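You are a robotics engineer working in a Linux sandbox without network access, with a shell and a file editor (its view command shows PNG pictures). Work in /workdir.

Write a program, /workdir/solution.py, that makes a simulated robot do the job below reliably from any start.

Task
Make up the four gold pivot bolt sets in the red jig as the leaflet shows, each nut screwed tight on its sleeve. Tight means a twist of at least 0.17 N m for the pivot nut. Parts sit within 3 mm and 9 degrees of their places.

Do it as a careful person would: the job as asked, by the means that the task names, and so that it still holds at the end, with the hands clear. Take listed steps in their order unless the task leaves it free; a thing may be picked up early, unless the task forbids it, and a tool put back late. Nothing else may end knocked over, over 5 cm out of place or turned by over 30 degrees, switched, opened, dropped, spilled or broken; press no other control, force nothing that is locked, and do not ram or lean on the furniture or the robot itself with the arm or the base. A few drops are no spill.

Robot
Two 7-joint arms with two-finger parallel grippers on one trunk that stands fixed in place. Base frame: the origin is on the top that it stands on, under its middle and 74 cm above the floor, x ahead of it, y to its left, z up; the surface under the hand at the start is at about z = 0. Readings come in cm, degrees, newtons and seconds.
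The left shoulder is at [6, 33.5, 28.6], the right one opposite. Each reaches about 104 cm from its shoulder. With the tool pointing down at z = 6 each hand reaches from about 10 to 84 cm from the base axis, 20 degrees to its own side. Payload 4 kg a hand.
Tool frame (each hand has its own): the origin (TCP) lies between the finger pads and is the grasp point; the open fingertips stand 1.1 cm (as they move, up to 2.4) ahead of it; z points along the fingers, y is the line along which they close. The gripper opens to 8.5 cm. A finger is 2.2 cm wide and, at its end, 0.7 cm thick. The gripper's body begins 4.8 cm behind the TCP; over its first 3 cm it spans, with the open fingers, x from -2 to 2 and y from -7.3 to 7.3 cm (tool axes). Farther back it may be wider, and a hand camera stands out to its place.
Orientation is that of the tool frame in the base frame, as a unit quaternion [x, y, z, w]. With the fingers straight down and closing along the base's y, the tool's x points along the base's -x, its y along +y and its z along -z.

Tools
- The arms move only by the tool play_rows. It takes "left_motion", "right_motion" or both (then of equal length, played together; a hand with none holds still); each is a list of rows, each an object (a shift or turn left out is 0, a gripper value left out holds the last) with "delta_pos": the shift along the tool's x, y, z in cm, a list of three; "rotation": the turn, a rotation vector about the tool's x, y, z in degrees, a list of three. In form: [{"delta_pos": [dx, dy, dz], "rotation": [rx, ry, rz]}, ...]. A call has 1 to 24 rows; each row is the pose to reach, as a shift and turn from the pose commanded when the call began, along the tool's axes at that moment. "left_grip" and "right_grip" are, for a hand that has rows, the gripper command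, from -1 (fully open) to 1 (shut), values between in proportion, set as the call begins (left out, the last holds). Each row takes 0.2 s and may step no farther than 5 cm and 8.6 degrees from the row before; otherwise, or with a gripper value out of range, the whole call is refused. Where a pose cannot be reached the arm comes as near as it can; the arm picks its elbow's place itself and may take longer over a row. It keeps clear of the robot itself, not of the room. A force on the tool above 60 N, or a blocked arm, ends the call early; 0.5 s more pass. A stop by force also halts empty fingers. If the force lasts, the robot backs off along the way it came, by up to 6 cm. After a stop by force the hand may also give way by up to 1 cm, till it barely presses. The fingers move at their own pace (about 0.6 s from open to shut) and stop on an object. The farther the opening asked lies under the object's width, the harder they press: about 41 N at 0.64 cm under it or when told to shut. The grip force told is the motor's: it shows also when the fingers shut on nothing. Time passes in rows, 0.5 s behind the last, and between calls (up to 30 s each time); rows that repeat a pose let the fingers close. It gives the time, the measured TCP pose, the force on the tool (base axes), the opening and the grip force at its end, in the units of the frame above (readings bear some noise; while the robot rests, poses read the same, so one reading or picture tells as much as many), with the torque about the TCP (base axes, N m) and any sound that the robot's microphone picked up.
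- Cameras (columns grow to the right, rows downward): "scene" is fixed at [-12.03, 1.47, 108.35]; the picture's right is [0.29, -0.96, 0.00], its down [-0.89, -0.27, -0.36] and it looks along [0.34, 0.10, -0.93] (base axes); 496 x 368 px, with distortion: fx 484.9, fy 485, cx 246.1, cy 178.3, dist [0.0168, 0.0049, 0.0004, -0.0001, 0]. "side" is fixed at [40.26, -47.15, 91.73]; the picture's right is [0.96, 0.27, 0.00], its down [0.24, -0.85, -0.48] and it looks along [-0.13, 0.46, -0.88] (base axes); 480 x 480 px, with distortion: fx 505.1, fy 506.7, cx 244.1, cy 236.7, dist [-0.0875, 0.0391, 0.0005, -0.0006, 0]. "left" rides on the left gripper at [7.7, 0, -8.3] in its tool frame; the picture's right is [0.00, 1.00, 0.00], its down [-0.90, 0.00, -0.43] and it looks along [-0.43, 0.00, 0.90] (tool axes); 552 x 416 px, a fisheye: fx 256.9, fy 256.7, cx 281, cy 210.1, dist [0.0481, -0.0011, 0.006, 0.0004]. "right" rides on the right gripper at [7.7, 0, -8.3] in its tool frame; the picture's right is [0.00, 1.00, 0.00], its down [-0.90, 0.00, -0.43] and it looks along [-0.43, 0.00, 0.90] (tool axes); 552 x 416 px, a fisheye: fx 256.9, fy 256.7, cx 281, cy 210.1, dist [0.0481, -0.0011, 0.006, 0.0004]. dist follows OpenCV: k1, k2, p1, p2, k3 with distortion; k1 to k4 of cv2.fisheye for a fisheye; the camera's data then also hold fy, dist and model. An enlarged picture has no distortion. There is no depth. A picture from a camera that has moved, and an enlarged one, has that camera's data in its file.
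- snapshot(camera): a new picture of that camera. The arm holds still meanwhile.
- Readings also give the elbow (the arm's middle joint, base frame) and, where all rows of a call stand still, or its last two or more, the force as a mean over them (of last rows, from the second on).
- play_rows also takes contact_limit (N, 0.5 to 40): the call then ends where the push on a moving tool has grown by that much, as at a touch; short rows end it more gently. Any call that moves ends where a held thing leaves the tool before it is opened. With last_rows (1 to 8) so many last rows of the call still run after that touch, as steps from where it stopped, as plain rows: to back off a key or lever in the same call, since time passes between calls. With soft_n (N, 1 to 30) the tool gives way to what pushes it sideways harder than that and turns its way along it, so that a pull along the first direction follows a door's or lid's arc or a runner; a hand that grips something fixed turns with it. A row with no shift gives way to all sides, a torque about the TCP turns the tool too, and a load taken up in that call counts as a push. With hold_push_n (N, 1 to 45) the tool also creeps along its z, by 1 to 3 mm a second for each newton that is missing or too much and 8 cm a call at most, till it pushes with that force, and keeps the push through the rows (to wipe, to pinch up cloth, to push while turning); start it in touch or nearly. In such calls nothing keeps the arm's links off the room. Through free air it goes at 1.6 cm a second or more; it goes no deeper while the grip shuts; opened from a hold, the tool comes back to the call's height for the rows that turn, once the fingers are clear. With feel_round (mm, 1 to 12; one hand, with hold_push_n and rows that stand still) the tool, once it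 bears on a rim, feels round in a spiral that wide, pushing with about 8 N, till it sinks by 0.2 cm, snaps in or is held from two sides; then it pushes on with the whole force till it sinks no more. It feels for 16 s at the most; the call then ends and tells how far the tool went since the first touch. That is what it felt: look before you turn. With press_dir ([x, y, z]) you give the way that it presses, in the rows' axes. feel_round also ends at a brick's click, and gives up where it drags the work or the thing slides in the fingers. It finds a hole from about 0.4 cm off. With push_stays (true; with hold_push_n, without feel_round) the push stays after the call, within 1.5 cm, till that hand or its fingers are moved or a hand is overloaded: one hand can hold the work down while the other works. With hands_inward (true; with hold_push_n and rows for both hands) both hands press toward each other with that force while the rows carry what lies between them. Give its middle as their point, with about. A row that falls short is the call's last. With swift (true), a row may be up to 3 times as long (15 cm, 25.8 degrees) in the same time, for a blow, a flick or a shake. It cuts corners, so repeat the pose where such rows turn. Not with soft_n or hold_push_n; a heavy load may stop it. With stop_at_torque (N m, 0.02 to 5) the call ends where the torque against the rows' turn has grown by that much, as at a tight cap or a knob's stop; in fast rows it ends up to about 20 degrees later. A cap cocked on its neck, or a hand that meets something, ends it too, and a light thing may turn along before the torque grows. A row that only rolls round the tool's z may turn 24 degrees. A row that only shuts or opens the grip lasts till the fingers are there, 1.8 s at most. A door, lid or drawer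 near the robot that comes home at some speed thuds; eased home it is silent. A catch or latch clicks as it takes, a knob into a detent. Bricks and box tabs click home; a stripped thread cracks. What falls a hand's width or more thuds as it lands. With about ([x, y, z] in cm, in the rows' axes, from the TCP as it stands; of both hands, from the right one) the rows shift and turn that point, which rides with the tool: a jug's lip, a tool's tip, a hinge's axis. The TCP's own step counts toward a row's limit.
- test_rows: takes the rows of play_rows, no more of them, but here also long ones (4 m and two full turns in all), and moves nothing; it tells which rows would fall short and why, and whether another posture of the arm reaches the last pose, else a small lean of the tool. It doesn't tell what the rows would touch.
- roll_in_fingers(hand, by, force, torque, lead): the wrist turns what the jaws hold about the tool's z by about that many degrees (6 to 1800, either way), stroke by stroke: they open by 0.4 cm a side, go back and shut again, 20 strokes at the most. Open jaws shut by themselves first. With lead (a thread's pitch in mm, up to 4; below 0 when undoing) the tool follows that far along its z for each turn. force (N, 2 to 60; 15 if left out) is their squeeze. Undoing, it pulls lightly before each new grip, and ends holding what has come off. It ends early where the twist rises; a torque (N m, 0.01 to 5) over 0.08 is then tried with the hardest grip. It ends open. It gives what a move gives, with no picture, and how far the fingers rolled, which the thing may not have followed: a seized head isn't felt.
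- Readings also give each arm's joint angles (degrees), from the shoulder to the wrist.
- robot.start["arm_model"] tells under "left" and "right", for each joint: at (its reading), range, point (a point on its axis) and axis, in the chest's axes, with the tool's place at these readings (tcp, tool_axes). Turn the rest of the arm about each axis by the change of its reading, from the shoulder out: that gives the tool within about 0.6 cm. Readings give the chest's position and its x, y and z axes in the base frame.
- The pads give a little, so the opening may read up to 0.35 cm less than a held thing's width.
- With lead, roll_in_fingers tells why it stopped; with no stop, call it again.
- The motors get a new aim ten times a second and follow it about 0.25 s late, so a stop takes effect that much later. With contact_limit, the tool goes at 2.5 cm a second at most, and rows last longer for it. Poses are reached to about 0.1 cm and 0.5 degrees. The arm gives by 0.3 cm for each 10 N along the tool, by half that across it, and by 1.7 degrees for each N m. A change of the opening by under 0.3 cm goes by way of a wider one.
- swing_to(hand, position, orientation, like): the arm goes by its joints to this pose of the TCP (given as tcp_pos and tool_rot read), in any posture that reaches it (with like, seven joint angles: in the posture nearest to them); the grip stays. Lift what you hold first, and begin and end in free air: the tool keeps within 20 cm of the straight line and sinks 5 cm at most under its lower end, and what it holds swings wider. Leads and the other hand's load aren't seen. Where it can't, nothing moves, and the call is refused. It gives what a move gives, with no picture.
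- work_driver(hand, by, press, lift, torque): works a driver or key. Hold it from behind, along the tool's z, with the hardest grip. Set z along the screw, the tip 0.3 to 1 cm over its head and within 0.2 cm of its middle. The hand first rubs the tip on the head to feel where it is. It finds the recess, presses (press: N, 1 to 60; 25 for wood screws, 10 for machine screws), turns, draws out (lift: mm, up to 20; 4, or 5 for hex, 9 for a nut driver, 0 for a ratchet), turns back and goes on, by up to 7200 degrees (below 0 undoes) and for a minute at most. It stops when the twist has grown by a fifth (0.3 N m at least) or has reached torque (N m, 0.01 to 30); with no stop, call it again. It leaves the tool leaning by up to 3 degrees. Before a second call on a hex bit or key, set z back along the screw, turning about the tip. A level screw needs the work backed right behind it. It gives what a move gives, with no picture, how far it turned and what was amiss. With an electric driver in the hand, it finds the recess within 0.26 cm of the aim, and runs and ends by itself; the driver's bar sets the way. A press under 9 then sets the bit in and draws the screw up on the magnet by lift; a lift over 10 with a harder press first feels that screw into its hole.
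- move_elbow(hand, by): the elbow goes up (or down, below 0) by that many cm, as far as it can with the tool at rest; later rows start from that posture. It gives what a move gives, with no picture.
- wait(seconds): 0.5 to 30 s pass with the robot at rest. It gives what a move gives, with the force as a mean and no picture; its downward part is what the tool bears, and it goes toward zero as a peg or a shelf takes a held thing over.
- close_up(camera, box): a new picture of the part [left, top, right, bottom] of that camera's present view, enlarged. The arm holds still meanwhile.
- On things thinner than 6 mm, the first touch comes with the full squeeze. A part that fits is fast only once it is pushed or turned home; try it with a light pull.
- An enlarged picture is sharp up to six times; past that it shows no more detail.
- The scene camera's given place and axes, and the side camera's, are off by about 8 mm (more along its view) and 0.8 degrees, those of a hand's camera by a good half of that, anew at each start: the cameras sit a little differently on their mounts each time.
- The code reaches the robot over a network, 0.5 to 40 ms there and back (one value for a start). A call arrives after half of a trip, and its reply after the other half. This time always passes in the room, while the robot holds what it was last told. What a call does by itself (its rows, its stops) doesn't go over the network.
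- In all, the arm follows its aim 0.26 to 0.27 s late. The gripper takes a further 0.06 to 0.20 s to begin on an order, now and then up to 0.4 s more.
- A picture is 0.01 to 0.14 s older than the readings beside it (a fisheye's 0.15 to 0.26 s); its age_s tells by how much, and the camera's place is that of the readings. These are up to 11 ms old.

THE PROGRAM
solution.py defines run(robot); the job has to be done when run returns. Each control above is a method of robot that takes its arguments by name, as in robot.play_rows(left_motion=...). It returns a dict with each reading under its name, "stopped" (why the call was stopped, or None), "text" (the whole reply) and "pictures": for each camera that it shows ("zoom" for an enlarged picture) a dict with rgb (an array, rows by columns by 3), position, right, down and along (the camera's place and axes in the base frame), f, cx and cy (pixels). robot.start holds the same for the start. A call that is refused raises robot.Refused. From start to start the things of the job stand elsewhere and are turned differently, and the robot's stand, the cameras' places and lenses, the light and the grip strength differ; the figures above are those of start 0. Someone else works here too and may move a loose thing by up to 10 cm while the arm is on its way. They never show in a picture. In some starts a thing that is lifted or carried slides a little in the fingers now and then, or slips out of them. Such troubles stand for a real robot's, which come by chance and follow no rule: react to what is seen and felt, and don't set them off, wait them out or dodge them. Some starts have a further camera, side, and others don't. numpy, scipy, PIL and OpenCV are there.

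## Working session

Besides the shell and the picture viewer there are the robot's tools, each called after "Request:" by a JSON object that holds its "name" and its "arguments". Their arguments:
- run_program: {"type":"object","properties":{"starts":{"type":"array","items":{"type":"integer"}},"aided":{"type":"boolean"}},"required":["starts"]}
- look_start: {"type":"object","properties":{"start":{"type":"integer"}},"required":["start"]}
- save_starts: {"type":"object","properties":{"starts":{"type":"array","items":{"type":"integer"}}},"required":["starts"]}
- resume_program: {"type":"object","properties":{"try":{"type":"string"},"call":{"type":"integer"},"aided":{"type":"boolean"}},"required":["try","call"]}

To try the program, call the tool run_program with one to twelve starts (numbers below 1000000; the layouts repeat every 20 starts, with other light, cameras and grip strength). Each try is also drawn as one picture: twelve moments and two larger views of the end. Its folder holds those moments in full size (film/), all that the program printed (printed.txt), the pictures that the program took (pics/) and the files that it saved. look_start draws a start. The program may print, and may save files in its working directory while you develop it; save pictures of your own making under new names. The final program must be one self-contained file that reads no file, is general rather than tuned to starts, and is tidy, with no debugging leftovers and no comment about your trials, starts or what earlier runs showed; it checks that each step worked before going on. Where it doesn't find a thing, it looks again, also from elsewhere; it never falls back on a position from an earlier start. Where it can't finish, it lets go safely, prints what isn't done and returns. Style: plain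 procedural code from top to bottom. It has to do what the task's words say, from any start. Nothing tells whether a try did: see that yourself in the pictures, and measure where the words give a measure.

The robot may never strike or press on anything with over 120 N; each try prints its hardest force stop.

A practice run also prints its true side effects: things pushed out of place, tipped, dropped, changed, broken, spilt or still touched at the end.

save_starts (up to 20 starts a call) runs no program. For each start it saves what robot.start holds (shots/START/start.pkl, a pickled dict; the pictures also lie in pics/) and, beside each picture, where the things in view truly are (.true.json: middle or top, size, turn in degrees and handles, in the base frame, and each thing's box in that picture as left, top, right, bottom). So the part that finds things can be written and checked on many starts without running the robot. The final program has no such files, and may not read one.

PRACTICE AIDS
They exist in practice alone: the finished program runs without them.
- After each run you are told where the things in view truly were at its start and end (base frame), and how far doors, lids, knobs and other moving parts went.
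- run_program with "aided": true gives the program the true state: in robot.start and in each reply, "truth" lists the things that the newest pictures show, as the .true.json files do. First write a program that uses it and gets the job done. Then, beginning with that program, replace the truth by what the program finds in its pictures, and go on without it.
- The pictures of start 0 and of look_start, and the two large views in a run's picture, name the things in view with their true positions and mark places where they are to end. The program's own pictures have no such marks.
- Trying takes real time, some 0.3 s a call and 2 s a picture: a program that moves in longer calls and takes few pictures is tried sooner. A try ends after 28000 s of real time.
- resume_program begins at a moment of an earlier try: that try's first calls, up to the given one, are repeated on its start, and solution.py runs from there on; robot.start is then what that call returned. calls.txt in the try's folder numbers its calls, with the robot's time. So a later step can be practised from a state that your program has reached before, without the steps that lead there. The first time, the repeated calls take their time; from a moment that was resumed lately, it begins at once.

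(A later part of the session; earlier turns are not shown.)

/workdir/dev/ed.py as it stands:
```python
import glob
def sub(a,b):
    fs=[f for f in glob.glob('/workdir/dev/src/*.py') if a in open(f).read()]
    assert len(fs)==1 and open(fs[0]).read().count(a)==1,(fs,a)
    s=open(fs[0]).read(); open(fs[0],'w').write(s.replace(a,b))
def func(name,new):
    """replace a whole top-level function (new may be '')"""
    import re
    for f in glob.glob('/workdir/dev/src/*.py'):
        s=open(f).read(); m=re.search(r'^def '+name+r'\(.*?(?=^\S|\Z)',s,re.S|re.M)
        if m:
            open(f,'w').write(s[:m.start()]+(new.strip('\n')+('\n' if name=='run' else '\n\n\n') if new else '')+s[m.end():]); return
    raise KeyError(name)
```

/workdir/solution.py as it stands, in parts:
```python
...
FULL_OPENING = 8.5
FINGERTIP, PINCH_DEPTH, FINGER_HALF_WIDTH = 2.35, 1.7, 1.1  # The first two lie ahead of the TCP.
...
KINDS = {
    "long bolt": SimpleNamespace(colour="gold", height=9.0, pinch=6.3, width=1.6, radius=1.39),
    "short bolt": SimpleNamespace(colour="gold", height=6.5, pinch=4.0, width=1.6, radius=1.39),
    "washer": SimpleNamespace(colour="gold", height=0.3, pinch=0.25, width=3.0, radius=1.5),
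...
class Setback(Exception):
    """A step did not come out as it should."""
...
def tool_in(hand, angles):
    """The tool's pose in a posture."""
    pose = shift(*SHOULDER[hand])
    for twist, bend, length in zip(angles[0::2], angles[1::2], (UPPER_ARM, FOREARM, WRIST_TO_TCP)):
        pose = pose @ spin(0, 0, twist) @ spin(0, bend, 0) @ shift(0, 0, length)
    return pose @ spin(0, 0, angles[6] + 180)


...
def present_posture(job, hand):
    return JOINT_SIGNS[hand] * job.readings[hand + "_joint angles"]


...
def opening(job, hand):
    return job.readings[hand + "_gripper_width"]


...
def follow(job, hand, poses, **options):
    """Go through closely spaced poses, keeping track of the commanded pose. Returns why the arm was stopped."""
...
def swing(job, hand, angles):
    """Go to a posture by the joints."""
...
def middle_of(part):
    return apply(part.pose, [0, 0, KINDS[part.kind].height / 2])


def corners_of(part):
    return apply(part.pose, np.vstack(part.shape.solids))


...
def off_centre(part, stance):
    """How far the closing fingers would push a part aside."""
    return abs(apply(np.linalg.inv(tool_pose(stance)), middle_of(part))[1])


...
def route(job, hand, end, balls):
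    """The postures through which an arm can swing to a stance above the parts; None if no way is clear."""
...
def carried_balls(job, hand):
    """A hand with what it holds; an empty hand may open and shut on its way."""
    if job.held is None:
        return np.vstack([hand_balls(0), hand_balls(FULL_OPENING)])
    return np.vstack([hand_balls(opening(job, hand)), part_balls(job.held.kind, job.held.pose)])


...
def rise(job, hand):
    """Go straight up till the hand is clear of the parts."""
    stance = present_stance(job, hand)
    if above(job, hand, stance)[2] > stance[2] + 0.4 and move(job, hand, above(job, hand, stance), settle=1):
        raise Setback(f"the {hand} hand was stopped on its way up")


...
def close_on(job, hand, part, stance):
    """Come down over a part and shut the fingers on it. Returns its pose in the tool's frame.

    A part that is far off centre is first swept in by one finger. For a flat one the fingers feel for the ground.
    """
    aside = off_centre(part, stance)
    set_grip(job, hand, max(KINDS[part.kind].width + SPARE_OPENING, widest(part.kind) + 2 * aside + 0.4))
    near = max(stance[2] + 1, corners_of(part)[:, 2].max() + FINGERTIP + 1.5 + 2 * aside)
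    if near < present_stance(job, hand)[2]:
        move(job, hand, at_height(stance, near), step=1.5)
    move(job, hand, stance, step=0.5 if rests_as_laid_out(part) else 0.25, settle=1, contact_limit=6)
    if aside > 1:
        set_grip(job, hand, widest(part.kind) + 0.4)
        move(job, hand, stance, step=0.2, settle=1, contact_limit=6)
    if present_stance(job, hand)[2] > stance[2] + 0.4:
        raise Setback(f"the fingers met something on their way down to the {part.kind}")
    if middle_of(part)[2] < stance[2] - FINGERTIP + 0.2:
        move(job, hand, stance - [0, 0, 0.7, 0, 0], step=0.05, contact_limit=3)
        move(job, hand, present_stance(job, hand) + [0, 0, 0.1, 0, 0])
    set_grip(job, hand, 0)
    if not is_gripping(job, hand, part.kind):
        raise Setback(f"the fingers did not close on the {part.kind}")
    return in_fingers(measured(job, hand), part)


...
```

View /workdir/tmp/a.png

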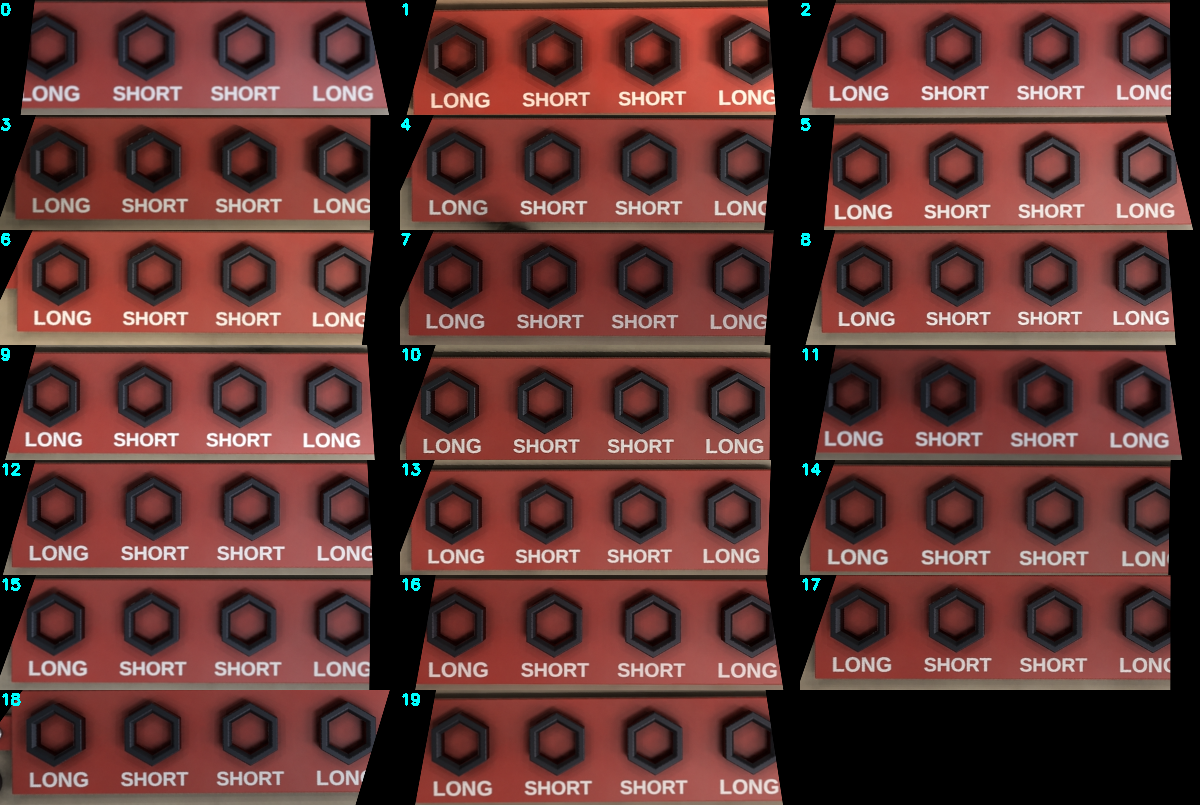

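```bash
cd /workdir; dev/lg 013_start48 505 700 175 | grep -v -E "set_grip.*grip=-?1.0.*w 8|can_reach|pic [0-9]+$|look_from" | sed -E 's/ Tz [-0-9.]+//' | cut -c1-150 | awk '!/travel\/(swing|set_grip)/ || /REFUSED/' 
```

```text
    truth err [-0.04  0.09 -0.02] yaw -22.9 
  examined [('long bolt',array([34.5,-4.9, 0.9]),1.06)] -> ('long bolt',array([34.5,-4.9, 0.9]),array([-0.33,-0.94,-0.1 ]),0.75,0.76)
  fit short bolt [-0.01  0.02 -0.    0.    0.   -0.4  -3.53] share 0.72 score 0.83
    truth err [0.04 0.05 0.01] yaw 7.9 
  fit short bolt [-0.02  0.03 -0.11 -0.22 -0.16 -0.39 -1.48] share 0.77 score 0.84
    truth err [ 0.03  0.06 -0.1 ] yaw 7.6 
  examined [('short bolt',array([42.9, 4.2, 1. ]),0.71)] -> ('short bolt',array([42.9, 4.3, 1. ]),array([ 0.18, 0.98,-0.07]),0.77,0.83)
SURVEY missing [] ['washer [ 37.2 -27.4   2.8] 1.33','washer [ 38.2 -22.    2.8] 1.31','washer [ 36.5 -32.7   2.8] 1.22','washer [ 35.8 -38.1   2.8] 1
  option left short bolt [ 43.2   5.4   2.6  79.6 -45. ] 33.1
  fit short bolt [ 0.04  0.03  0.   -0.    0.   -0.15 16.75] share 0.70 score 0.79
    truth err [0.08 0.08 0.01] yaw 3.9 
  option left short bolt [ 43.2   5.5   2.6  79.4 -45. ] 32.6
424 close_on/set_grip L  n1 grip=0.27 [43.2,5.49,14.6] yl 79.2 -45.0 F [-1.1,0.7,0.9] w 3.06 q [6,36,-3,111,-58,54,137]
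425 pick/close_on L  n6 [43.19,5.54,6.42] yl 79.2 -45.1 F [-0.7,-0.4,0.3] w 3.06 q [4,47,-5,112,-65,46,150]
426 pick/close_on L  n17 contact=6 [43.2,5.42,2.68] yl 79.8 -44.8 F [-0.5,0.1,1.8] w 3.06 q [3,52,-7,113,-70,42,156]
427 close_on/set_grip L  n1 grip=1.0 [43.23,5.44,2.68] yl 79.9 -44.7 F [-0.1,0.1,0.7] w 1.53 q [4,52,-7,112,-69,43,155]
428 fetch/pick L  n3 [43.14,5.41,4.62] yl 79.4 -45.2 F [0.0,0.5,-1.0] w 1.53 q [4,49,-5,112,-68,46,153]
429 set_down/rise L  n7 [43.37,5.49,15.35] yl 79.4 -45.2 F [-1.0,-0.4,-1.6] w 1.53 q [6,35,-3,111,-58,54,136]
  fit short bolt [ 0.04  0.02 -0.04  0.   -0.    0.   -7.12] share 0.66 score 0.88
    truth err [0.06 0.11 0.05] yaw 6.4 
  fit short bolt [  0.11   0.02   0.11  -0.     0.     0.   -10.99] share 0.76 score 0.90
    truth err [ 0.04 -0.04 -0.31] yaw 7.4 
  fit short bolt [ 0.02  0.01 -0.1   0.   -3.7   0.   -2.92] share 0.73 score 0.89
    truth err [0.07 0.12 0.08] yaw 8.2 
REFUSED swing_to travel/swing it found no way there; nothing moved
REFUSED swing_to travel/swing it found no way there; nothing moved
REFUSED swing_to travel/swing it found no way there; nothing moved
REFUSED swing_to travel/swing it found no way there; nothing moved
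REFUSED swing_to travel/swing it found no way there; nothing moved
  placing [ 37.2  23.2   4.3 225.   49.5] 5.5
434 fetch/set_down L  n7 [37.22,23.19,7.25] yl -135.1 49.6 F [-0.4,0.1,-1.4] w 1.53 q [-8,52,1,99,-29,75,-17]
435 fetch/set_down L  n20 contact=4 [37.19,23.23,4.47] yl -134.7 49.6 F [-0.5,-0.2,0.5] w 1.53 q [-8,55,1,99,-29,72,-16] stopped in row 17 (left hand)
436 let_go/set_grip L  n1 grip=0.29 [37.19,23.23,4.46] yl -134.7 49.6 F [-0.1,-0.3,-0.1] w 3.01 q [-8,55,1,99,-29,72,-16]
437 let_go/rise L  n7 [37.26,23.28,14.77] yl -134.7 49.6 F [0.4,0.5,-0.8] w 3.01 q [-8,43,1,98,-28,83,-22]
  option left short bolt [ 36.   22.    5.7 186.3   0. ] 2.6
  fit short bolt [-0.01 -0.01 -0.    0.    0.    0.   -4.48] share 0.82 score 0.93
    truth err [-0.03  0.03 -0.04] yaw 0.8 
  option left short bolt [ 36.   22.    5.7 181.8   0. ] 2.6
446 close_on/set_grip L  n1 grip=0.27 [36.0,22.05,14.73] yl -178.2 0.0 F [0.1,0.7,0.4] w 3.12 q [18,15,-3,123,1,42,-23]
447 pick/close_on L  n3 [36.09,21.97,10.34] yl -178.1 0.0 F [0.5,-0.1,-1.0] w 3.12 q [20,21,0,126,0,32,-22]
448 pick/close_on L  n11 contact=6 [35.86,22.12,5.76] yl -178.2 0.0 F [-0.9,0.3,0.5] w 3.12 q [20,28,0,130,0,23,-21]
449 pick/close_on L  n15 contact=3 [35.99,22.09,5.03] yl -178.2 0.0 F [-0.6,0.5,0.1] w 3.12 q [20,29,0,130,0,21,-21]
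450 pick/close_on L  n1 [35.99,22.05,5.15] yl -178.2 0.0 F [-0.6,-0.3,-0.2] w 3.12 q [20,29,0,130,0,21,-21]
451 close_on/set_grip L  n1 grip=1.0 [36.0,22.04,5.15] yl -178.2 -0.1 F [0.1,0.3,0.0] w 1.56 q [21,29,1,130,0,21,-22]
452 fetch/pick L  n4 [35.93,22.09,7.71] yl -178.2 0.0 F [0.3,0.4,-0.8] w 1.56 q [20,25,0,128,0,27,-21]
453 travel/rise L  n6 [36.0,22.12,17.4] yl -178.2 0.0 F [0.2,-0.3,-1.4] w 1.56 q [20,12,0,121,0,47,-21]
  fitting [ 29.    4.4   5.9 105.    0.2] 2.3
  fit short bolt [-0.08  0.02 -0.02  0.   -0.    0.   -0.76] share 0.89 score 0.90
    truth err [-0.02  0.13 -0.03] yaw 0.1 
458 bring_in/lower L  n2 [29.06,4.29,17.56] yl 105.8 0.2 F [0.0,0.1,-1.6] w 1.56 q [50,18,-2,112,1,50,22]
459 bring_in/lower L  n7 [29.07,4.28,9.81] yl 105.8 0.2 F [-0.3,0.7,-1.4] w 1.56 q [50,26,-2,118,2,36,22]
460 bring_in/lower L  n14 contact=4 [28.99,4.24,5.93] yl 105.8 0.2 F [-0.3,0.9,-0.2] w 1.56 q [50,31,-2,120,2,29,21] stopped in row 14 (left hand): th
  short by 0.01
461 let_go/set_grip L  n1 grip=0.28 [28.99,4.24,5.92] yl 105.8 0.2 F [0.1,-0.2,0.2] w 3.08 q [50,31,-2,120,2,29,21]
462 let_go/rise L  n6 [29.02,4.34,14.85] yl 105.8 -0.2 F [0.5,-1.0,-0.7] w 3.08 q [48,20,-3,115,1,45,22]
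  fit short bolt [-0.05 -0.03 -0.   -0.    0.   -0.   -1.26] share 0.76 score 0.90
    truth err [-0.03  0.07 -0.05] yaw -1.3 
===== long bolt 3
464 let_go/set_grip L  n1 grip=0.28 [29.01,4.34,14.82] yl 105.8 -0.1 F [-0.7,0.8,0.0] w 3.08 q [48,20,-3,115,1,45,22]
  option right long bolt [  34.8   -4.1    2.8 -109.5   32. ] 69.6
  fit long bolt [-0.01 -0.11 -0.   -0.   -0.    0.57 -2.91] share 0.70 score 0.89
    truth err [-0.06 -0.02 -0.05] yaw -21.7 
  option right long bolt [  34.7   -4.2    2.8 -108.9   32. ] 69.3
475 close_on/set_grip R  n1 grip=0.27 [34.74,-4.17,14.76] yl -109.0 31.9 F [0.6,-0.3,-0.3] w 3.15 q [52,45,-1,79,11,87,15]
476 pick/close_on R  n6 [34.62,-4.12,6.52] yl -109.0 32.0 F [0.3,-1.3,0.4] w 3.15 q [52,52,-2,82,11,77,13]
477 pick/close_on R  n16 contact=6 [34.67,-4.2,2.79] yl -109.0 31.9 F [-0.7,-0.5,-1.0] w 3.15 q [52,56,-1,82,11,73,12]
478 close_on/set_grip R  n1 grip=1.0 [34.7,-4.19,2.82] yl -109.0 31.9 F [1.2,-0.1,0.7] w 1.56 q [51,56,-2,82,11,73,12]
479 fetch/pick R  n3 [34.82,-4.09,4.68] yl -109.0 32.0 F [-0.1,-0.2,-1.2] w 1.56 q [51,54,-2,82,11,75,12]
480 set_down/rise R  n7 [34.61,-4.04,15.95] yl -109.0 32.0 F [0.4,0.4,-1.9] w 1.56 q [52,44,-1,78,10,89,15]
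  fit long bolt [-0.01 -0.01  0.13 -0.   -0.   -0.   -2.41] share 0.77 score 0.83
    truth err [ 0.   -0.04 -0.13] yaw -22.1 
  fit long bolt [-0.01 -0.01  0.13 -0.   -0.   -0.   -2.4 ] share 0.77 score 0.83
    truth err [ 0.   -0.04 -0.12] yaw -22.1 
  fit long bolt [-0.17  0.01 -0.04  0.   -0.14  0.   -4.1 ] share 0.74 score 0.87
    truth err [ 0.04  0.02 -0.49] yaw -11.5 
  placing [ 15.2   6.8   3.1 315.   37.7] 7.5
486 fetch/set_down R  n7 [15.14,6.74,6.12] yl -45.0 37.8 F [-0.7,-1.0,-2.1] w 1.56 q [94,52,-1,88,25,72,26]
487 fetch/set_down R  n21 contact=4 [15.3,6.72,2.77] yl -45.0 37.6 F [0.0,-0.1,-2.0] w 1.56 q [94,55,-1,88,26,69,24] stopped in row 20 (right hand): t
488 let_go/set_grip R  n1 grip=0.28 [15.17,6.75,2.81] yl -45.0 37.6 F [0.7,0.3,-0.3] w 3.08 q [94,55,-1,88,26,69,24]
489 let_go/rise R  n7 [15.24,6.71,14.78] yl -45.0 37.6 F [-0.3,0.4,0.0] w 3.08 q [93,44,-2,86,25,82,30]
  option left long bolt [ 16.7   5.3   2.8 135.1  32. ] 29.2
  fit long bolt [ -0.06   0.12  -0.    -0.     0.    -0.28 -11.63] share 0.71 score 0.84
    truth err [0.06 0.04 0.2 ] yaw 28.1 
  option left long bolt [ 16.7   5.4   2.8 134.9  32. ] 28.0
500 close_on/set_grip L  n1 grip=0.27 [16.67,5.41,14.8] yl 135.1 31.9 F [0.3,-0.2,0.2] w 3.07 q [59,34,-2,102,-7,75,-12]
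501 pick/close_on L  n6 [16.7,5.62,6.3] yl 135.1 31.9 F [-0.8,-0.7,-0.5] w 3.07 q [59,43,-1,106,-8,62,-10]
502 pick/close_on L  n16 contact=6 [16.76,5.37,2.67] yl 134.6 32.0 F [-0.5,0.5,0.0] w 3.07 q [59,48,-2,106,-8,58,-9]
503 close_on/set_grip L  n1 grip=1.0 [16.76,5.36,2.69] yl 134.6 32.0 F [-0.3,-0.5,-0.2] w 1.57 q [59,48,-2,106,-8,58,-9]
504 fetch/pick L  n3 [16.62,5.46,4.8] yl 134.6 32.2 F [-0.6,0.1,-1.7] w 1.57 q [59,45,-2,106,-8,61,-9]
505 set_down/rise L  n7 [16.69,5.43,15.31] yl 134.5 32.2 F [0.5,0.3,-1.3] w 1.57 q [59,33,-2,102,-7,76,-12]
  fit long bolt [ 0.08 -0.03  0.25  0.    0.    0.   -2.26] share 0.65 score 0.68
    truth err [ 0.09  0.01 -0.03] yaw 28.7 
  fit long bolt [-0.09 -0.03  0.01  0.    0.   -0.   -3.65] share 0.63 score 0.68
    truth err [ 0.08  0.02 -0.04] yaw 28.8 
  fit long bolt [ 0.1  -0.03  0.37  0.    1.18  0.   -8.47] share 0.70 score 0.72
    truth err [ 0.06  0.05 -0.15] yaw 22.4 
  placing [ 39.6  -1.7   5.5 255.  -58.1] 9.9
511 fetch/set_down L  n7 [39.72,-1.65,8.51] yl -105.1 -58.0 F [0.2,-0.2,-1.3] w 1.57 q [66,71,2,53,33,104,-147]
512 fetch/set_down L  n20 contact=4 [39.55,-1.7,5.6] yl -105.2 -57.9 F [-0.9,-0.1,-0.5] w 1.57 q [67,73,2,53,32,102,-148] stopped in row 17 (left hand
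513 let_go/set_grip L  n1 grip=0.28 [39.55,-1.7,5.59] yl -105.2 -57.9 F [-0.5,0.3,0.4] w 3.11 q [67,73,2,53,32,102,-148]
514 let_go/rise L  n6 [39.36,-1.89,14.45] yl -104.8 -58.2 F [0.2,0.2,-0.1] w 3.11 q [67,66,3,53,32,108,-143]
  option right long bolt [ 40.   -0.    8.  225.9   0. ] 1.3
  fit long bolt [-0.05 -0.3  -0.    0.    0.   -0.   14.51] share 0.87 score 0.95
    truth err [ 0.03 -0.01  0.01] yaw 1.4 
  option right long bolt [ 39.9  -0.3   8.  225.4   0. ] 0.5
524 close_on/set_grip R  n1 grip=0.27 [39.95,-0.31,14.74] yl -134.5 -0.0 F [0.1,-0.1,0.6] w 3.13 q [42,32,-2,95,1,53,1]
525 pick/close_on R  n2 [39.98,-0.17,12.91] yl -134.5 -0.0 F [0.2,-0.9,0.3] w 3.13 q [42,33,-2,96,1,51,0]
526 pick/close_on R  n11 contact=6 [39.81,-0.28,8.06] yl -134.5 -0.0 F [-0.4,0.4,0.0] w 3.13 q [43,38,-2,99,2,43,0]
527 pick/close_on R  n15 contact=3 [39.93,-0.4,7.24] yl -135.0 -0.0 F [-0.4,0.1,1.1] w 3.13 q [42,38,-2,100,2,42,0]
528 pick/close_on R  n1 [39.95,-0.29,7.35] yl -135.0 -0.0 F [-0.4,0.3,0.5] w 3.13 q [42,38,-2,100,2,42,0]
529 close_on/set_grip R  n1 grip=1.0 [39.96,-0.29,7.35] yl -135.0 -0.0 F [1.1,0.2,-0.3] w 1.53 q [42,38,-2,100,2,42,0]
530 fetch/pick R  n4 [39.91,-0.42,9.96] yl -134.5 -0.0 F [-0.6,-0.6,-1.5] w 1.53 q [42,36,-2,98,2,46,0]
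531 travel/rise R  n6 [39.89,-0.43,19.76] yl -134.5 -0.0 F [1.4,0.6,-1.0] w 1.53 q [43,28,-1,91,0,61,1]
  fitting [ 29.   10.9   8.1 239.7   0. ] 0.3
  fit long bolt [ 0.03  0.02 -0.04  0.    0.    0.    1.92] share 0.83 score 0.90
    truth err [0.04 0.05 0.04] yaw 2.8 
536 bring_in/lower R  n2 [29.02,10.86,19.71] yl -122.0 0.3 F [-0.1,0.6,-1.9] w 1.53 q [62,31,-1,86,1,64,-5]
537 bring_in/lower R  n7 [29.05,10.94,12.08] yl -122.0 -0.1 F [-0.4,-0.1,-1.0] w 1.53 q [61,36,-1,92,0,52,-4]
538 bring_in/lower R  n14 contact=4 [29.01,10.88,8.15] yl -122.0 -0.2 F [-0.1,0.1,-0.4] w 1.53 q [62,40,-1,94,1,46,-5] stopped in row 14 (right hand):
  short by 0.04
539 let_go/set_grip R  n1 grip=0.29 [29.01,10.88,8.14] yl -122.0 -0.2 F [-0.3,0.1,0.6] w 2.99 q [62,40,-1,94,1,46,-5]
540 let_go/rise R  n5 [29.07,10.91,14.75] yl -122.0 -0.2 F [0.6,1.0,-0.4] w 2.99 q [61,34,-1,90,1,55,-5]
```

```bash
cd /workdir/dev; python3 - <<'E'
from ed import *
sub("height=9.0, pinch=6.3","height=9.0, pinch=5.7")
sub("height=6.5, pinch=4.0, width=1.6","height=6.5, pinch=3.4, width=1.6")
sub('''    aside = off_centre(part, stance)
''','''    aside, top = off_centre(part, stance), corners_of(part)[:, 2].max()
''')
sub("near = max(stance[2] + 1, corners_of(part)[:, 2].max() + FINGERTIP","near = max(stance[2] + 1, top + FINGERTIP")
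sub("    if middle_of(part)[2] < stance[2] - FINGERTIP + 0.2:","    if top < stance[2] - FINGERTIP + 0.3:")
E
cat > e6.py <<'E'


# ======== practice only: let parts fall, to exercise the recovery
_rng=np.random.default_rng(); _travel=travel; _FALLS={}
def travel(job,hand,end):
    if job.held is not None and job.working==hand:
        k=job.held.kind.split()[-1]
        if _FALLS.get(k,0)<2 and _rng.random()<.45:
            rise(job,hand); way=route(job,hand,end,carried_balls(job,hand))
            if way and len(way)==1:
                _FALLS[k]=_FALLS.get(k,0)+1
                q=present_posture(job,hand); f=_rng.choice([0,_rng.random(),.7+.3*_rng.random(),1],p=[.2,.35,.3,.15])
                span=max(np.abs(way[0]-q).max(),1); step=min(3.5/span,.3); f0=max(f-2*step,0)
                if f==1: f0=1
                if f0>0: swing(job,hand,q+f0*(way[0]-q))
                poses=[tool_in(hand,q+min(f0+step*n*(f>0),1)*(way[0]-q)) if f>0 else job.aim[hand] for n in (1,2,3)]
                follow(job,hand,poses,**{hand+'_grip':1-2*(opening(job,hand)+1)/FULL_OPENING})
                job.readings.update(job.robot.wait(seconds=1))
                raise Setback(f'INJECTED {job.held.kind} {job.aim[hand][:3,3].round()} f={f:.2f}')
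    return _travel(job,hand,end)
E
cd ..; dev/build dev/e6.py
```

```text
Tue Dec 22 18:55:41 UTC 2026
```

Request:
{"name": "run_program", "arguments": {"starts": [54,55,57,58,59,60,61,62,63,64,65,66], "aided": true}}

```text
start 54: the simulator could not run this start; take another

start 55: the simulator could not run this start; take another

start 57: the simulator could not run this start; take another

start 58: the program ran to its end; ended at 2364 s after 1335 calls; force stops 0; side effects: none; picture: runs/014_start58/film.png
truly, at the start (base frame, cm): long pivot bolt middle [22.9, 30.1, 4.5], turned -51.0 degrees; pivot washer middle [41.3, -38.4, 2.8], turned -86.0 degrees; black sleeve middle [44.9, -2.8, 3.2], turned -135.0 degrees; short pivot bolt middle [53.2, 12.9, 3.3], turned 129.0 degrees; pivot washer middle [41.7, -43.8, 2.8], turned -86.0 degrees; white sleeve middle [20.9, -61.9, 1.9], turned 120.0 degrees; short pivot bolt middle [38.8, 21.6, 3.3], turned 90.0 degrees; pivot washer middle [42.0, -49.1, 2.8], turned -86.0 degrees; white sleeve middle [15.8, -18.3, 1.9], turned 22.0 degrees; long pivot bolt middle [45.5, -17.4, 4.5], turned 162.0 degrees; pivot washer middle [42.3, -54.5, 2.8], turned -86.0 degrees; black sleeve middle [30.5, 1.5, 3.2], turned -114.0 degrees; pivot nut middle [22.8, -7.4, 0.7], turned 65.0 degrees; pivot nut middle [49.2, -38.0, 0.7], turned 115.0 degrees; pivot nut middle [33.9, -33.0, 0.7], turned -5.0 degrees; pivot nut middle [30.2, -38.4, 0.7], turned -124.0 degrees
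truly, at the end (base frame, cm): long pivot bolt middle [34.0, -4.1, 5.3], turned -33.0 degrees; pivot washer middle [34.0, -17.3, 1.9], turned -92.0 degrees; black sleeve middle [34.0, -4.1, 5.3], turned -70.0 degrees; short pivot bolt middle [34.0, -17.3, 4.1], turned 147.0 degrees; pivot washer middle [34.0, -4.2, 1.9], turned -48.0 degrees; white sleeve middle [34.0, -17.3, 4.0], turned -129.0 degrees; short pivot bolt middle [34.0, -10.7, 4.1], turned 27.0 degrees; pivot washer middle [34.0, -10.7, 1.9], turned -76.0 degrees; white sleeve middle [34.0, -10.7, 4.0], turned 106.0 degrees; long pivot bolt middle [34.0, -23.9, 5.3], turned 147.0 degrees; pivot washer middle [34.0, -23.9, 1.9], turned -81.0 degrees; black sleeve middle [34.0, -23.9, 5.3], turned -153.0 degrees; pivot nut middle [34.0, -23.9, 9.1], turned -143.0 degrees; pivot nut middle [34.0, -4.1, 9.1], turned 28.0 degrees; pivot nut middle [34.0, -10.7, 6.6], turned 23.0 degrees; pivot nut middle [34.0, -17.3, 6.6], turned -51.0 degrees

start 59: the simulator could not run this start; take another

start 60: the program ran to its end; ended at 2240 s after 1315 calls; force stops 0; side effects: none; picture: runs/014_start60/film.png
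truly, at the start (base frame, cm): long pivot bolt middle [25.8, 35.0, 4.5], turned 147.0 degrees; pivot washer middle [30.3, -14.0, 2.8], turned -99.0 degrees; black sleeve middle [33.2, 31.3, 3.2], turned -73.0 degrees; short pivot bolt middle [34.3, 15.2, 3.3], turned -52.0 degrees; pivot washer middle [29.4, -19.3, 2.8], turned -99.0 degrees; white sleeve middle [6.7, -11.6, 1.9], turned 88.0 degrees; short pivot bolt middle [14.8, 28.1, 3.3], turned -132.0 degrees; pivot washer middle [28.6, -24.7, 2.8], turned -99.0 degrees; white sleeve middle [47.2, -27.8, 1.9], turned -70.0 degrees; long pivot bolt middle [24.9, 41.2, 4.5], turned -46.0 degrees; pivot washer middle [27.7, -30.0, 2.8], turned -99.0 degrees; black sleeve middle [41.4, 13.6, 3.2], turned 107.0 degrees; pivot nut middle [15.1, -9.6, 0.7], turned -172.0 degrees; pivot nut middle [39.2, -17.4, 0.7], turned 51.0 degrees; pivot nut middle [18.2, 0.2, 0.7], turned -165.0 degrees; pivot nut middle [8.5, -23.6, 0.7], turned -29.0 degrees
truly, at the end (base frame, cm): long pivot bolt middle [29.0, 1.1, 5.3], turned 27.0 degrees; pivot washer middle [28.9, 1.1, 1.9], turned -107.0 degrees; black sleeve middle [29.0, 20.9, 5.3], turned -158.0 degrees; short pivot bolt middle [29.0, 7.7, 4.1], turned 27.0 degrees; pivot washer middle [29.0, 14.3, 1.9], turned -88.0 degrees; white sleeve middle [29.0, 7.6, 4.0], turned -175.0 degrees; short pivot bolt middle [29.0, 14.3, 4.1], turned 27.0 degrees; pivot washer middle [29.0, 20.9, 1.9], turned -89.0 degrees; white sleeve middle [29.0, 14.3, 4.0], turned 132.0 degrees; long pivot bolt middle [29.0, 20.9, 5.3], turned -33.0 degrees; black sleeve middle [29.0, 1.1, 5.3], turned 82.0 degrees; pivot nut middle [29.0, 1.1, 9.1], turned -72.0 degrees; pivot nut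 middle [29.0, 20.9, 9.1], turned -72.0 degrees; pivot nut middle [29.0, 7.7, 6.6], turned 175.0 degrees; pivot nut middle [29.0, 14.3, 6.6], turned -58.0 degrees; size twenty-four bolt middle [30.5, -50.1, 3.4], turned -90.0 degrees

start 61: the program ran to its end; ended at 2084 s after 1200 calls; force stops 0; side effects: none; picture: runs/014_start61/film.png
truly, at the start (base frame, cm): long pivot bolt middle [20.6, 8.6, 4.5], turned 141.0 degrees; pivot washer middle [35.9, -24.6, 2.8], turned -92.0 degrees; black sleeve middle [20.0, 48.4, 3.2], turned 58.0 degrees; short pivot bolt middle [27.5, 22.0, 3.3], turned 121.0 degrees; pivot washer middle [35.7, -30.0, 2.8], turned -92.0 degrees; white sleeve middle [35.4, -15.9, 1.9], turned -180.0 degrees; short pivot bolt middle [21.0, -0.3, 3.3], turned 25.0 degrees; pivot washer middle [35.5, -35.4, 2.8], turned -92.0 degrees; white sleeve middle [10.9, -16.0, 1.9], turned 84.0 degrees; long pivot bolt middle [9.4, 15.7, 4.5], turned -104.0 degrees; pivot washer middle [35.3, -40.8, 2.8], turned -92.0 degrees; black sleeve middle [45.8, 27.8, 3.2], turned -156.0 degrees; pivot nut middle [12.1, 8.6, 0.7], turned 96.0 degrees; pivot nut middle [51.7, -43.0, 0.7], turned 45.0 degrees; pivot nut middle [40.9, 2.2, 0.7], turned -145.0 degrees; pivot nut middle [22.3, -19.0, 0.7], turned 11.0 degrees
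truly, at the end (base frame, cm): long pivot bolt middle [29.0, 10.9, 5.3], turned 147.0 degrees; pivot washer middle [29.1, -2.3, 1.9], turned -55.0 degrees; black sleeve middle [29.1, 10.9, 5.3], turned -73.0 degrees; short pivot bolt middle [29.0, -2.3, 4.1], turned 87.0 degrees; pivot washer middle [29.0, 10.9, 1.9], turned -106.0 degrees; white sleeve middle [29.0, 4.3, 4.0], turned 8.0 degrees; short pivot bolt middle [29.0, 4.3, 4.1], turned -33.0 degrees; pivot washer middle [29.1, 4.3, 1.9], turned -111.0 degrees; white sleeve middle [29.1, -2.3, 4.0], turned -51.0 degrees; long pivot bolt middle [29.0, -8.9, 5.3], turned -153.0 degrees; pivot washer middle [29.0, -9.0, 1.9], turned -99.0 degrees; black sleeve middle [29.0, -9.0, 5.3], turned 121.0 degrees; pivot nut middle [29.0, 10.9, 9.1], turned -138.0 degrees; pivot nut middle [29.0, -2.3, 6.6], turned 157.0 degrees; pivot nut middle [29.0, 4.3, 6.6], turned 161.0 degrees; pivot nut middle [29.0, -8.9, 9.1], turned 160.0 degrees

start 62: the simulator could not run this start; take another

start 63: the program ran to its end; ended at 2068 s after 1186 calls; force stops 0; side effects: none; picture: runs/014_start63/film.png
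truly, at the start (base frame, cm): long pivot bolt middle [48.9, 29.6, 4.5], turned -18.0 degrees; pivot washer middle [41.8, -13.5, 2.8], turned -96.0 degrees; black sleeve middle [24.2, 8.0, 3.2], turned -29.0 degrees; short pivot bolt middle [40.2, 19.4, 3.3], turned 160.0 degrees; pivot washer middle [41.2, -18.9, 2.8], turned -96.0 degrees; white sleeve middle [22.2, -21.6, 1.9], turned -118.0 degrees; short pivot bolt middle [32.3, 32.4, 3.3], turned -56.0 degrees; pivot washer middle [40.7, -24.3, 2.8], turned -96.0 degrees; white sleeve middle [25.6, -14.5, 1.9], turned -146.0 degrees; long pivot bolt middle [43.0, 5.0, 4.5], turned -49.0 degrees; pivot washer middle [40.2, -29.6, 2.8], turned -96.0 degrees; black sleeve middle [28.8, 45.6, 3.2], turned 149.0 degrees; pivot nut middle [15.3, -38.3, 0.7], turned 107.0 degrees; pivot nut middle [53.4, -31.6, 0.7], turned -124.0 degrees; pivot nut middle [59.1, -33.0, 0.7], turned -135.0 degrees; pivot nut middle [10.9, -15.3, 0.7], turned 79.0 degrees
truly, at the end (base frame, cm): long pivot bolt middle [34.0, 10.9, 5.3], turned -33.0 degrees; pivot washer middle [33.9, 4.3, 1.9], turned 18.0 degrees; black sleeve middle [34.0, -9.0, 5.3], turned -37.0 degrees; short pivot bolt middle [34.0, -2.3, 4.1], turned 87.0 degrees; pivot washer middle [34.0, -2.3, 1.9], turned -103.0 degrees; white sleeve middle [34.1, -2.3, 4.0], turned -97.0 degrees; short pivot bolt middle [34.0, 4.3, 4.1], turned 27.0 degrees; pivot washer middle [34.1, 10.9, 1.9], turned -104.0 degrees; white sleeve middle [34.0, 4.3, 4.0], turned -112.0 degrees; long pivot bolt middle [34.0, -8.9, 5.3], turned -33.0 degrees; pivot washer middle [34.0, -8.9, 1.9], turned -90.0 degrees; black sleeve middle [34.0, 10.9, 5.3], turned 68.0 degrees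; pivot nut middle [34.0, 10.9, 9.1], turned -80.0 degrees; pivot nut middle [34.0, 4.3, 6.6], turned 35.0 degrees; pivot nut middle [34.0, -2.3, 6.6], turned 29.0 degrees; pivot nut middle [34.0, -8.9, 9.1], turned -73.0 degrees

start 64: the simulator could not run this start; take another

start 65: the program ran to its end; ended at 2218 s after 1293 calls; force stops 0; side effects: none; picture: runs/014_start65/film.png
truly, at the start (base frame, cm): long pivot bolt middle [11.0, 5.8, 4.5], turned -73.0 degrees; pivot washer middle [32.5, -9.9, 2.8], turned -98.0 degrees; black sleeve middle [33.0, 14.7, 3.2], turned 39.0 degrees; short pivot bolt middle [34.6, -2.7, 3.3], turned -94.0 degrees; pivot washer middle [31.8, -15.3, 2.8], turned -98.0 degrees; white sleeve middle [29.6, -38.7, 1.9], turned 48.0 degrees; short pivot bolt middle [33.7, 39.9, 3.3], turned -21.0 degrees; pivot washer middle [31.0, -20.6, 2.8], turned -98.0 degrees; white sleeve middle [35.1, -43.4, 1.9], turned 176.0 degrees; long pivot bolt middle [32.7, 9.4, 4.5], turned 114.0 degrees; pivot washer middle [30.3, -25.9, 2.8], turned -98.0 degrees; black sleeve middle [20.9, 24.7, 3.2], turned -165.0 degrees; pivot nut middle [23.0, -17.9, 0.7], turned 87.0 degrees; pivot nut middle [32.6, 3.9, 0.7], turned 106.0 degrees; pivot nut middle [15.4, -25.0, 0.7], turned 79.0 degrees; pivot nut middle [52.5, -31.3, 0.7], turned 93.0 degrees
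truly, at the end (base frame, cm): long pivot bolt middle [24.0, 15.9, 5.3], turned -93.0 degrees; pivot washer middle [24.1, 2.7, 1.9], turned -142.0 degrees; black sleeve middle [24.0, 15.9, 5.3], turned 106.0 degrees; short pivot bolt middle [24.0, 9.3, 4.1], turned 27.0 degrees; pivot washer middle [24.0, 9.3, 1.9], turned -109.0 degrees; white sleeve middle [24.0, 9.3, 4.0], turned 68.0 degrees; short pivot bolt middle [24.0, 2.7, 4.1], turned -93.0 degrees; pivot washer middle [23.9, 15.9, 1.9], turned -109.0 degrees; white sleeve middle [24.0, 2.7, 4.0], turned -88.0 degrees; long pivot bolt middle [24.0, -3.9, 5.3], turned 147.0 degrees; pivot washer middle [24.0, -3.9, 1.9], turned -119.0 degrees; black sleeve middle [24.0, -3.9, 5.3], turned 171.0 degrees; pivot nut middle [24.0, 2.7, 6.6], turned -77.0 degrees; pivot nut middle [24.0, 9.3, 6.6], turned 109.0 degrees; pivot nut middle [24.0, 15.9, 9.1], turned -128.0 degrees; pivot nut middle [24.0, -3.9, 9.1], turned 159.0 degrees

start 66: the program ran to its end; ended at 2570 s after 1514 calls; force stops 0; side effects: none; picture: runs/014_start66/film.png
truly, at the start (base frame, cm): long pivot bolt middle [43.8, 3.8, 4.5], turned -176.0 degrees; pivot washer middle [37.5, -22.5, 2.8], turned -69.0 degrees; black sleeve middle [46.4, 10.2, 3.2], turned 78.0 degrees; short pivot bolt middle [15.4, 4.5, 3.3], turned -146.0 degrees; pivot washer middle [39.4, -27.5, 2.8], turned -69.0 degrees; white sleeve middle [23.6, -19.0, 1.9], turned 173.0 degrees; short pivot bolt middle [47.3, 26.0, 3.3], turned -102.0 degrees; pivot washer middle [41.3, -32.6, 2.8], turned -69.0 degrees; white sleeve middle [24.7, -7.2, 1.9], turned -52.0 degrees; long pivot bolt middle [37.0, 37.1, 4.5], turned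 -82.0 degrees; pivot washer middle [43.2, -37.6, 2.8], turned -69.0 degrees; black sleeve middle [21.8, 12.0, 3.2], turned 118.0 degrees; pivot nut middle [38.7, 8.3, 0.7], turned -171.0 degrees; pivot nut middle [42.0, -47.7, 0.7], turned 175.0 degrees; pivot nut middle [33.4, -46.3, 0.7], turned 51.0 degrees; pivot nut middle [17.3, -39.3, 0.7], turned -8.0 degrees
truly, at the end (base frame, cm): long pivot bolt middle [34.0, 5.9, 5.3], turned -33.0 degrees; pivot washer middle [34.1, -13.9, 1.9], turned -85.0 degrees; black sleeve middle [34.0, -14.0, 5.3], turned 131.0 degrees; short pivot bolt middle [34.0, -7.3, 4.1], turned 147.0 degrees; pivot washer middle [34.0, -7.3, 1.9], turned -94.0 degrees; white sleeve middle [34.0, -0.7, 4.0], turned -94.0 degrees; short pivot bolt middle [34.0, -0.7, 4.1], turned 87.0 degrees; pivot washer middle [34.0, -0.7, 1.9], turned -87.0 degrees; white sleeve middle [34.0, -7.3, 4.0], turned -127.0 degrees; long pivot bolt middle [34.0, -13.9, 5.3], turned -153.0 degrees; pivot washer middle [34.1, 5.9, 1.9], turned -79.0 degrees; black sleeve middle [34.0, 5.9, 5.3], turned 124.0 degrees; pivot nut middle [34.0, -13.9, 9.1], turned 163.0 degrees; pivot nut middle [34.0, 5.9, 9.1], turned 57.0 degrees; pivot nut middle [34.0, -7.3, 6.6], turned -13.0 degrees; pivot nut middle [34.0, -0.7, 6.6], turned -7.0 degrees
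```

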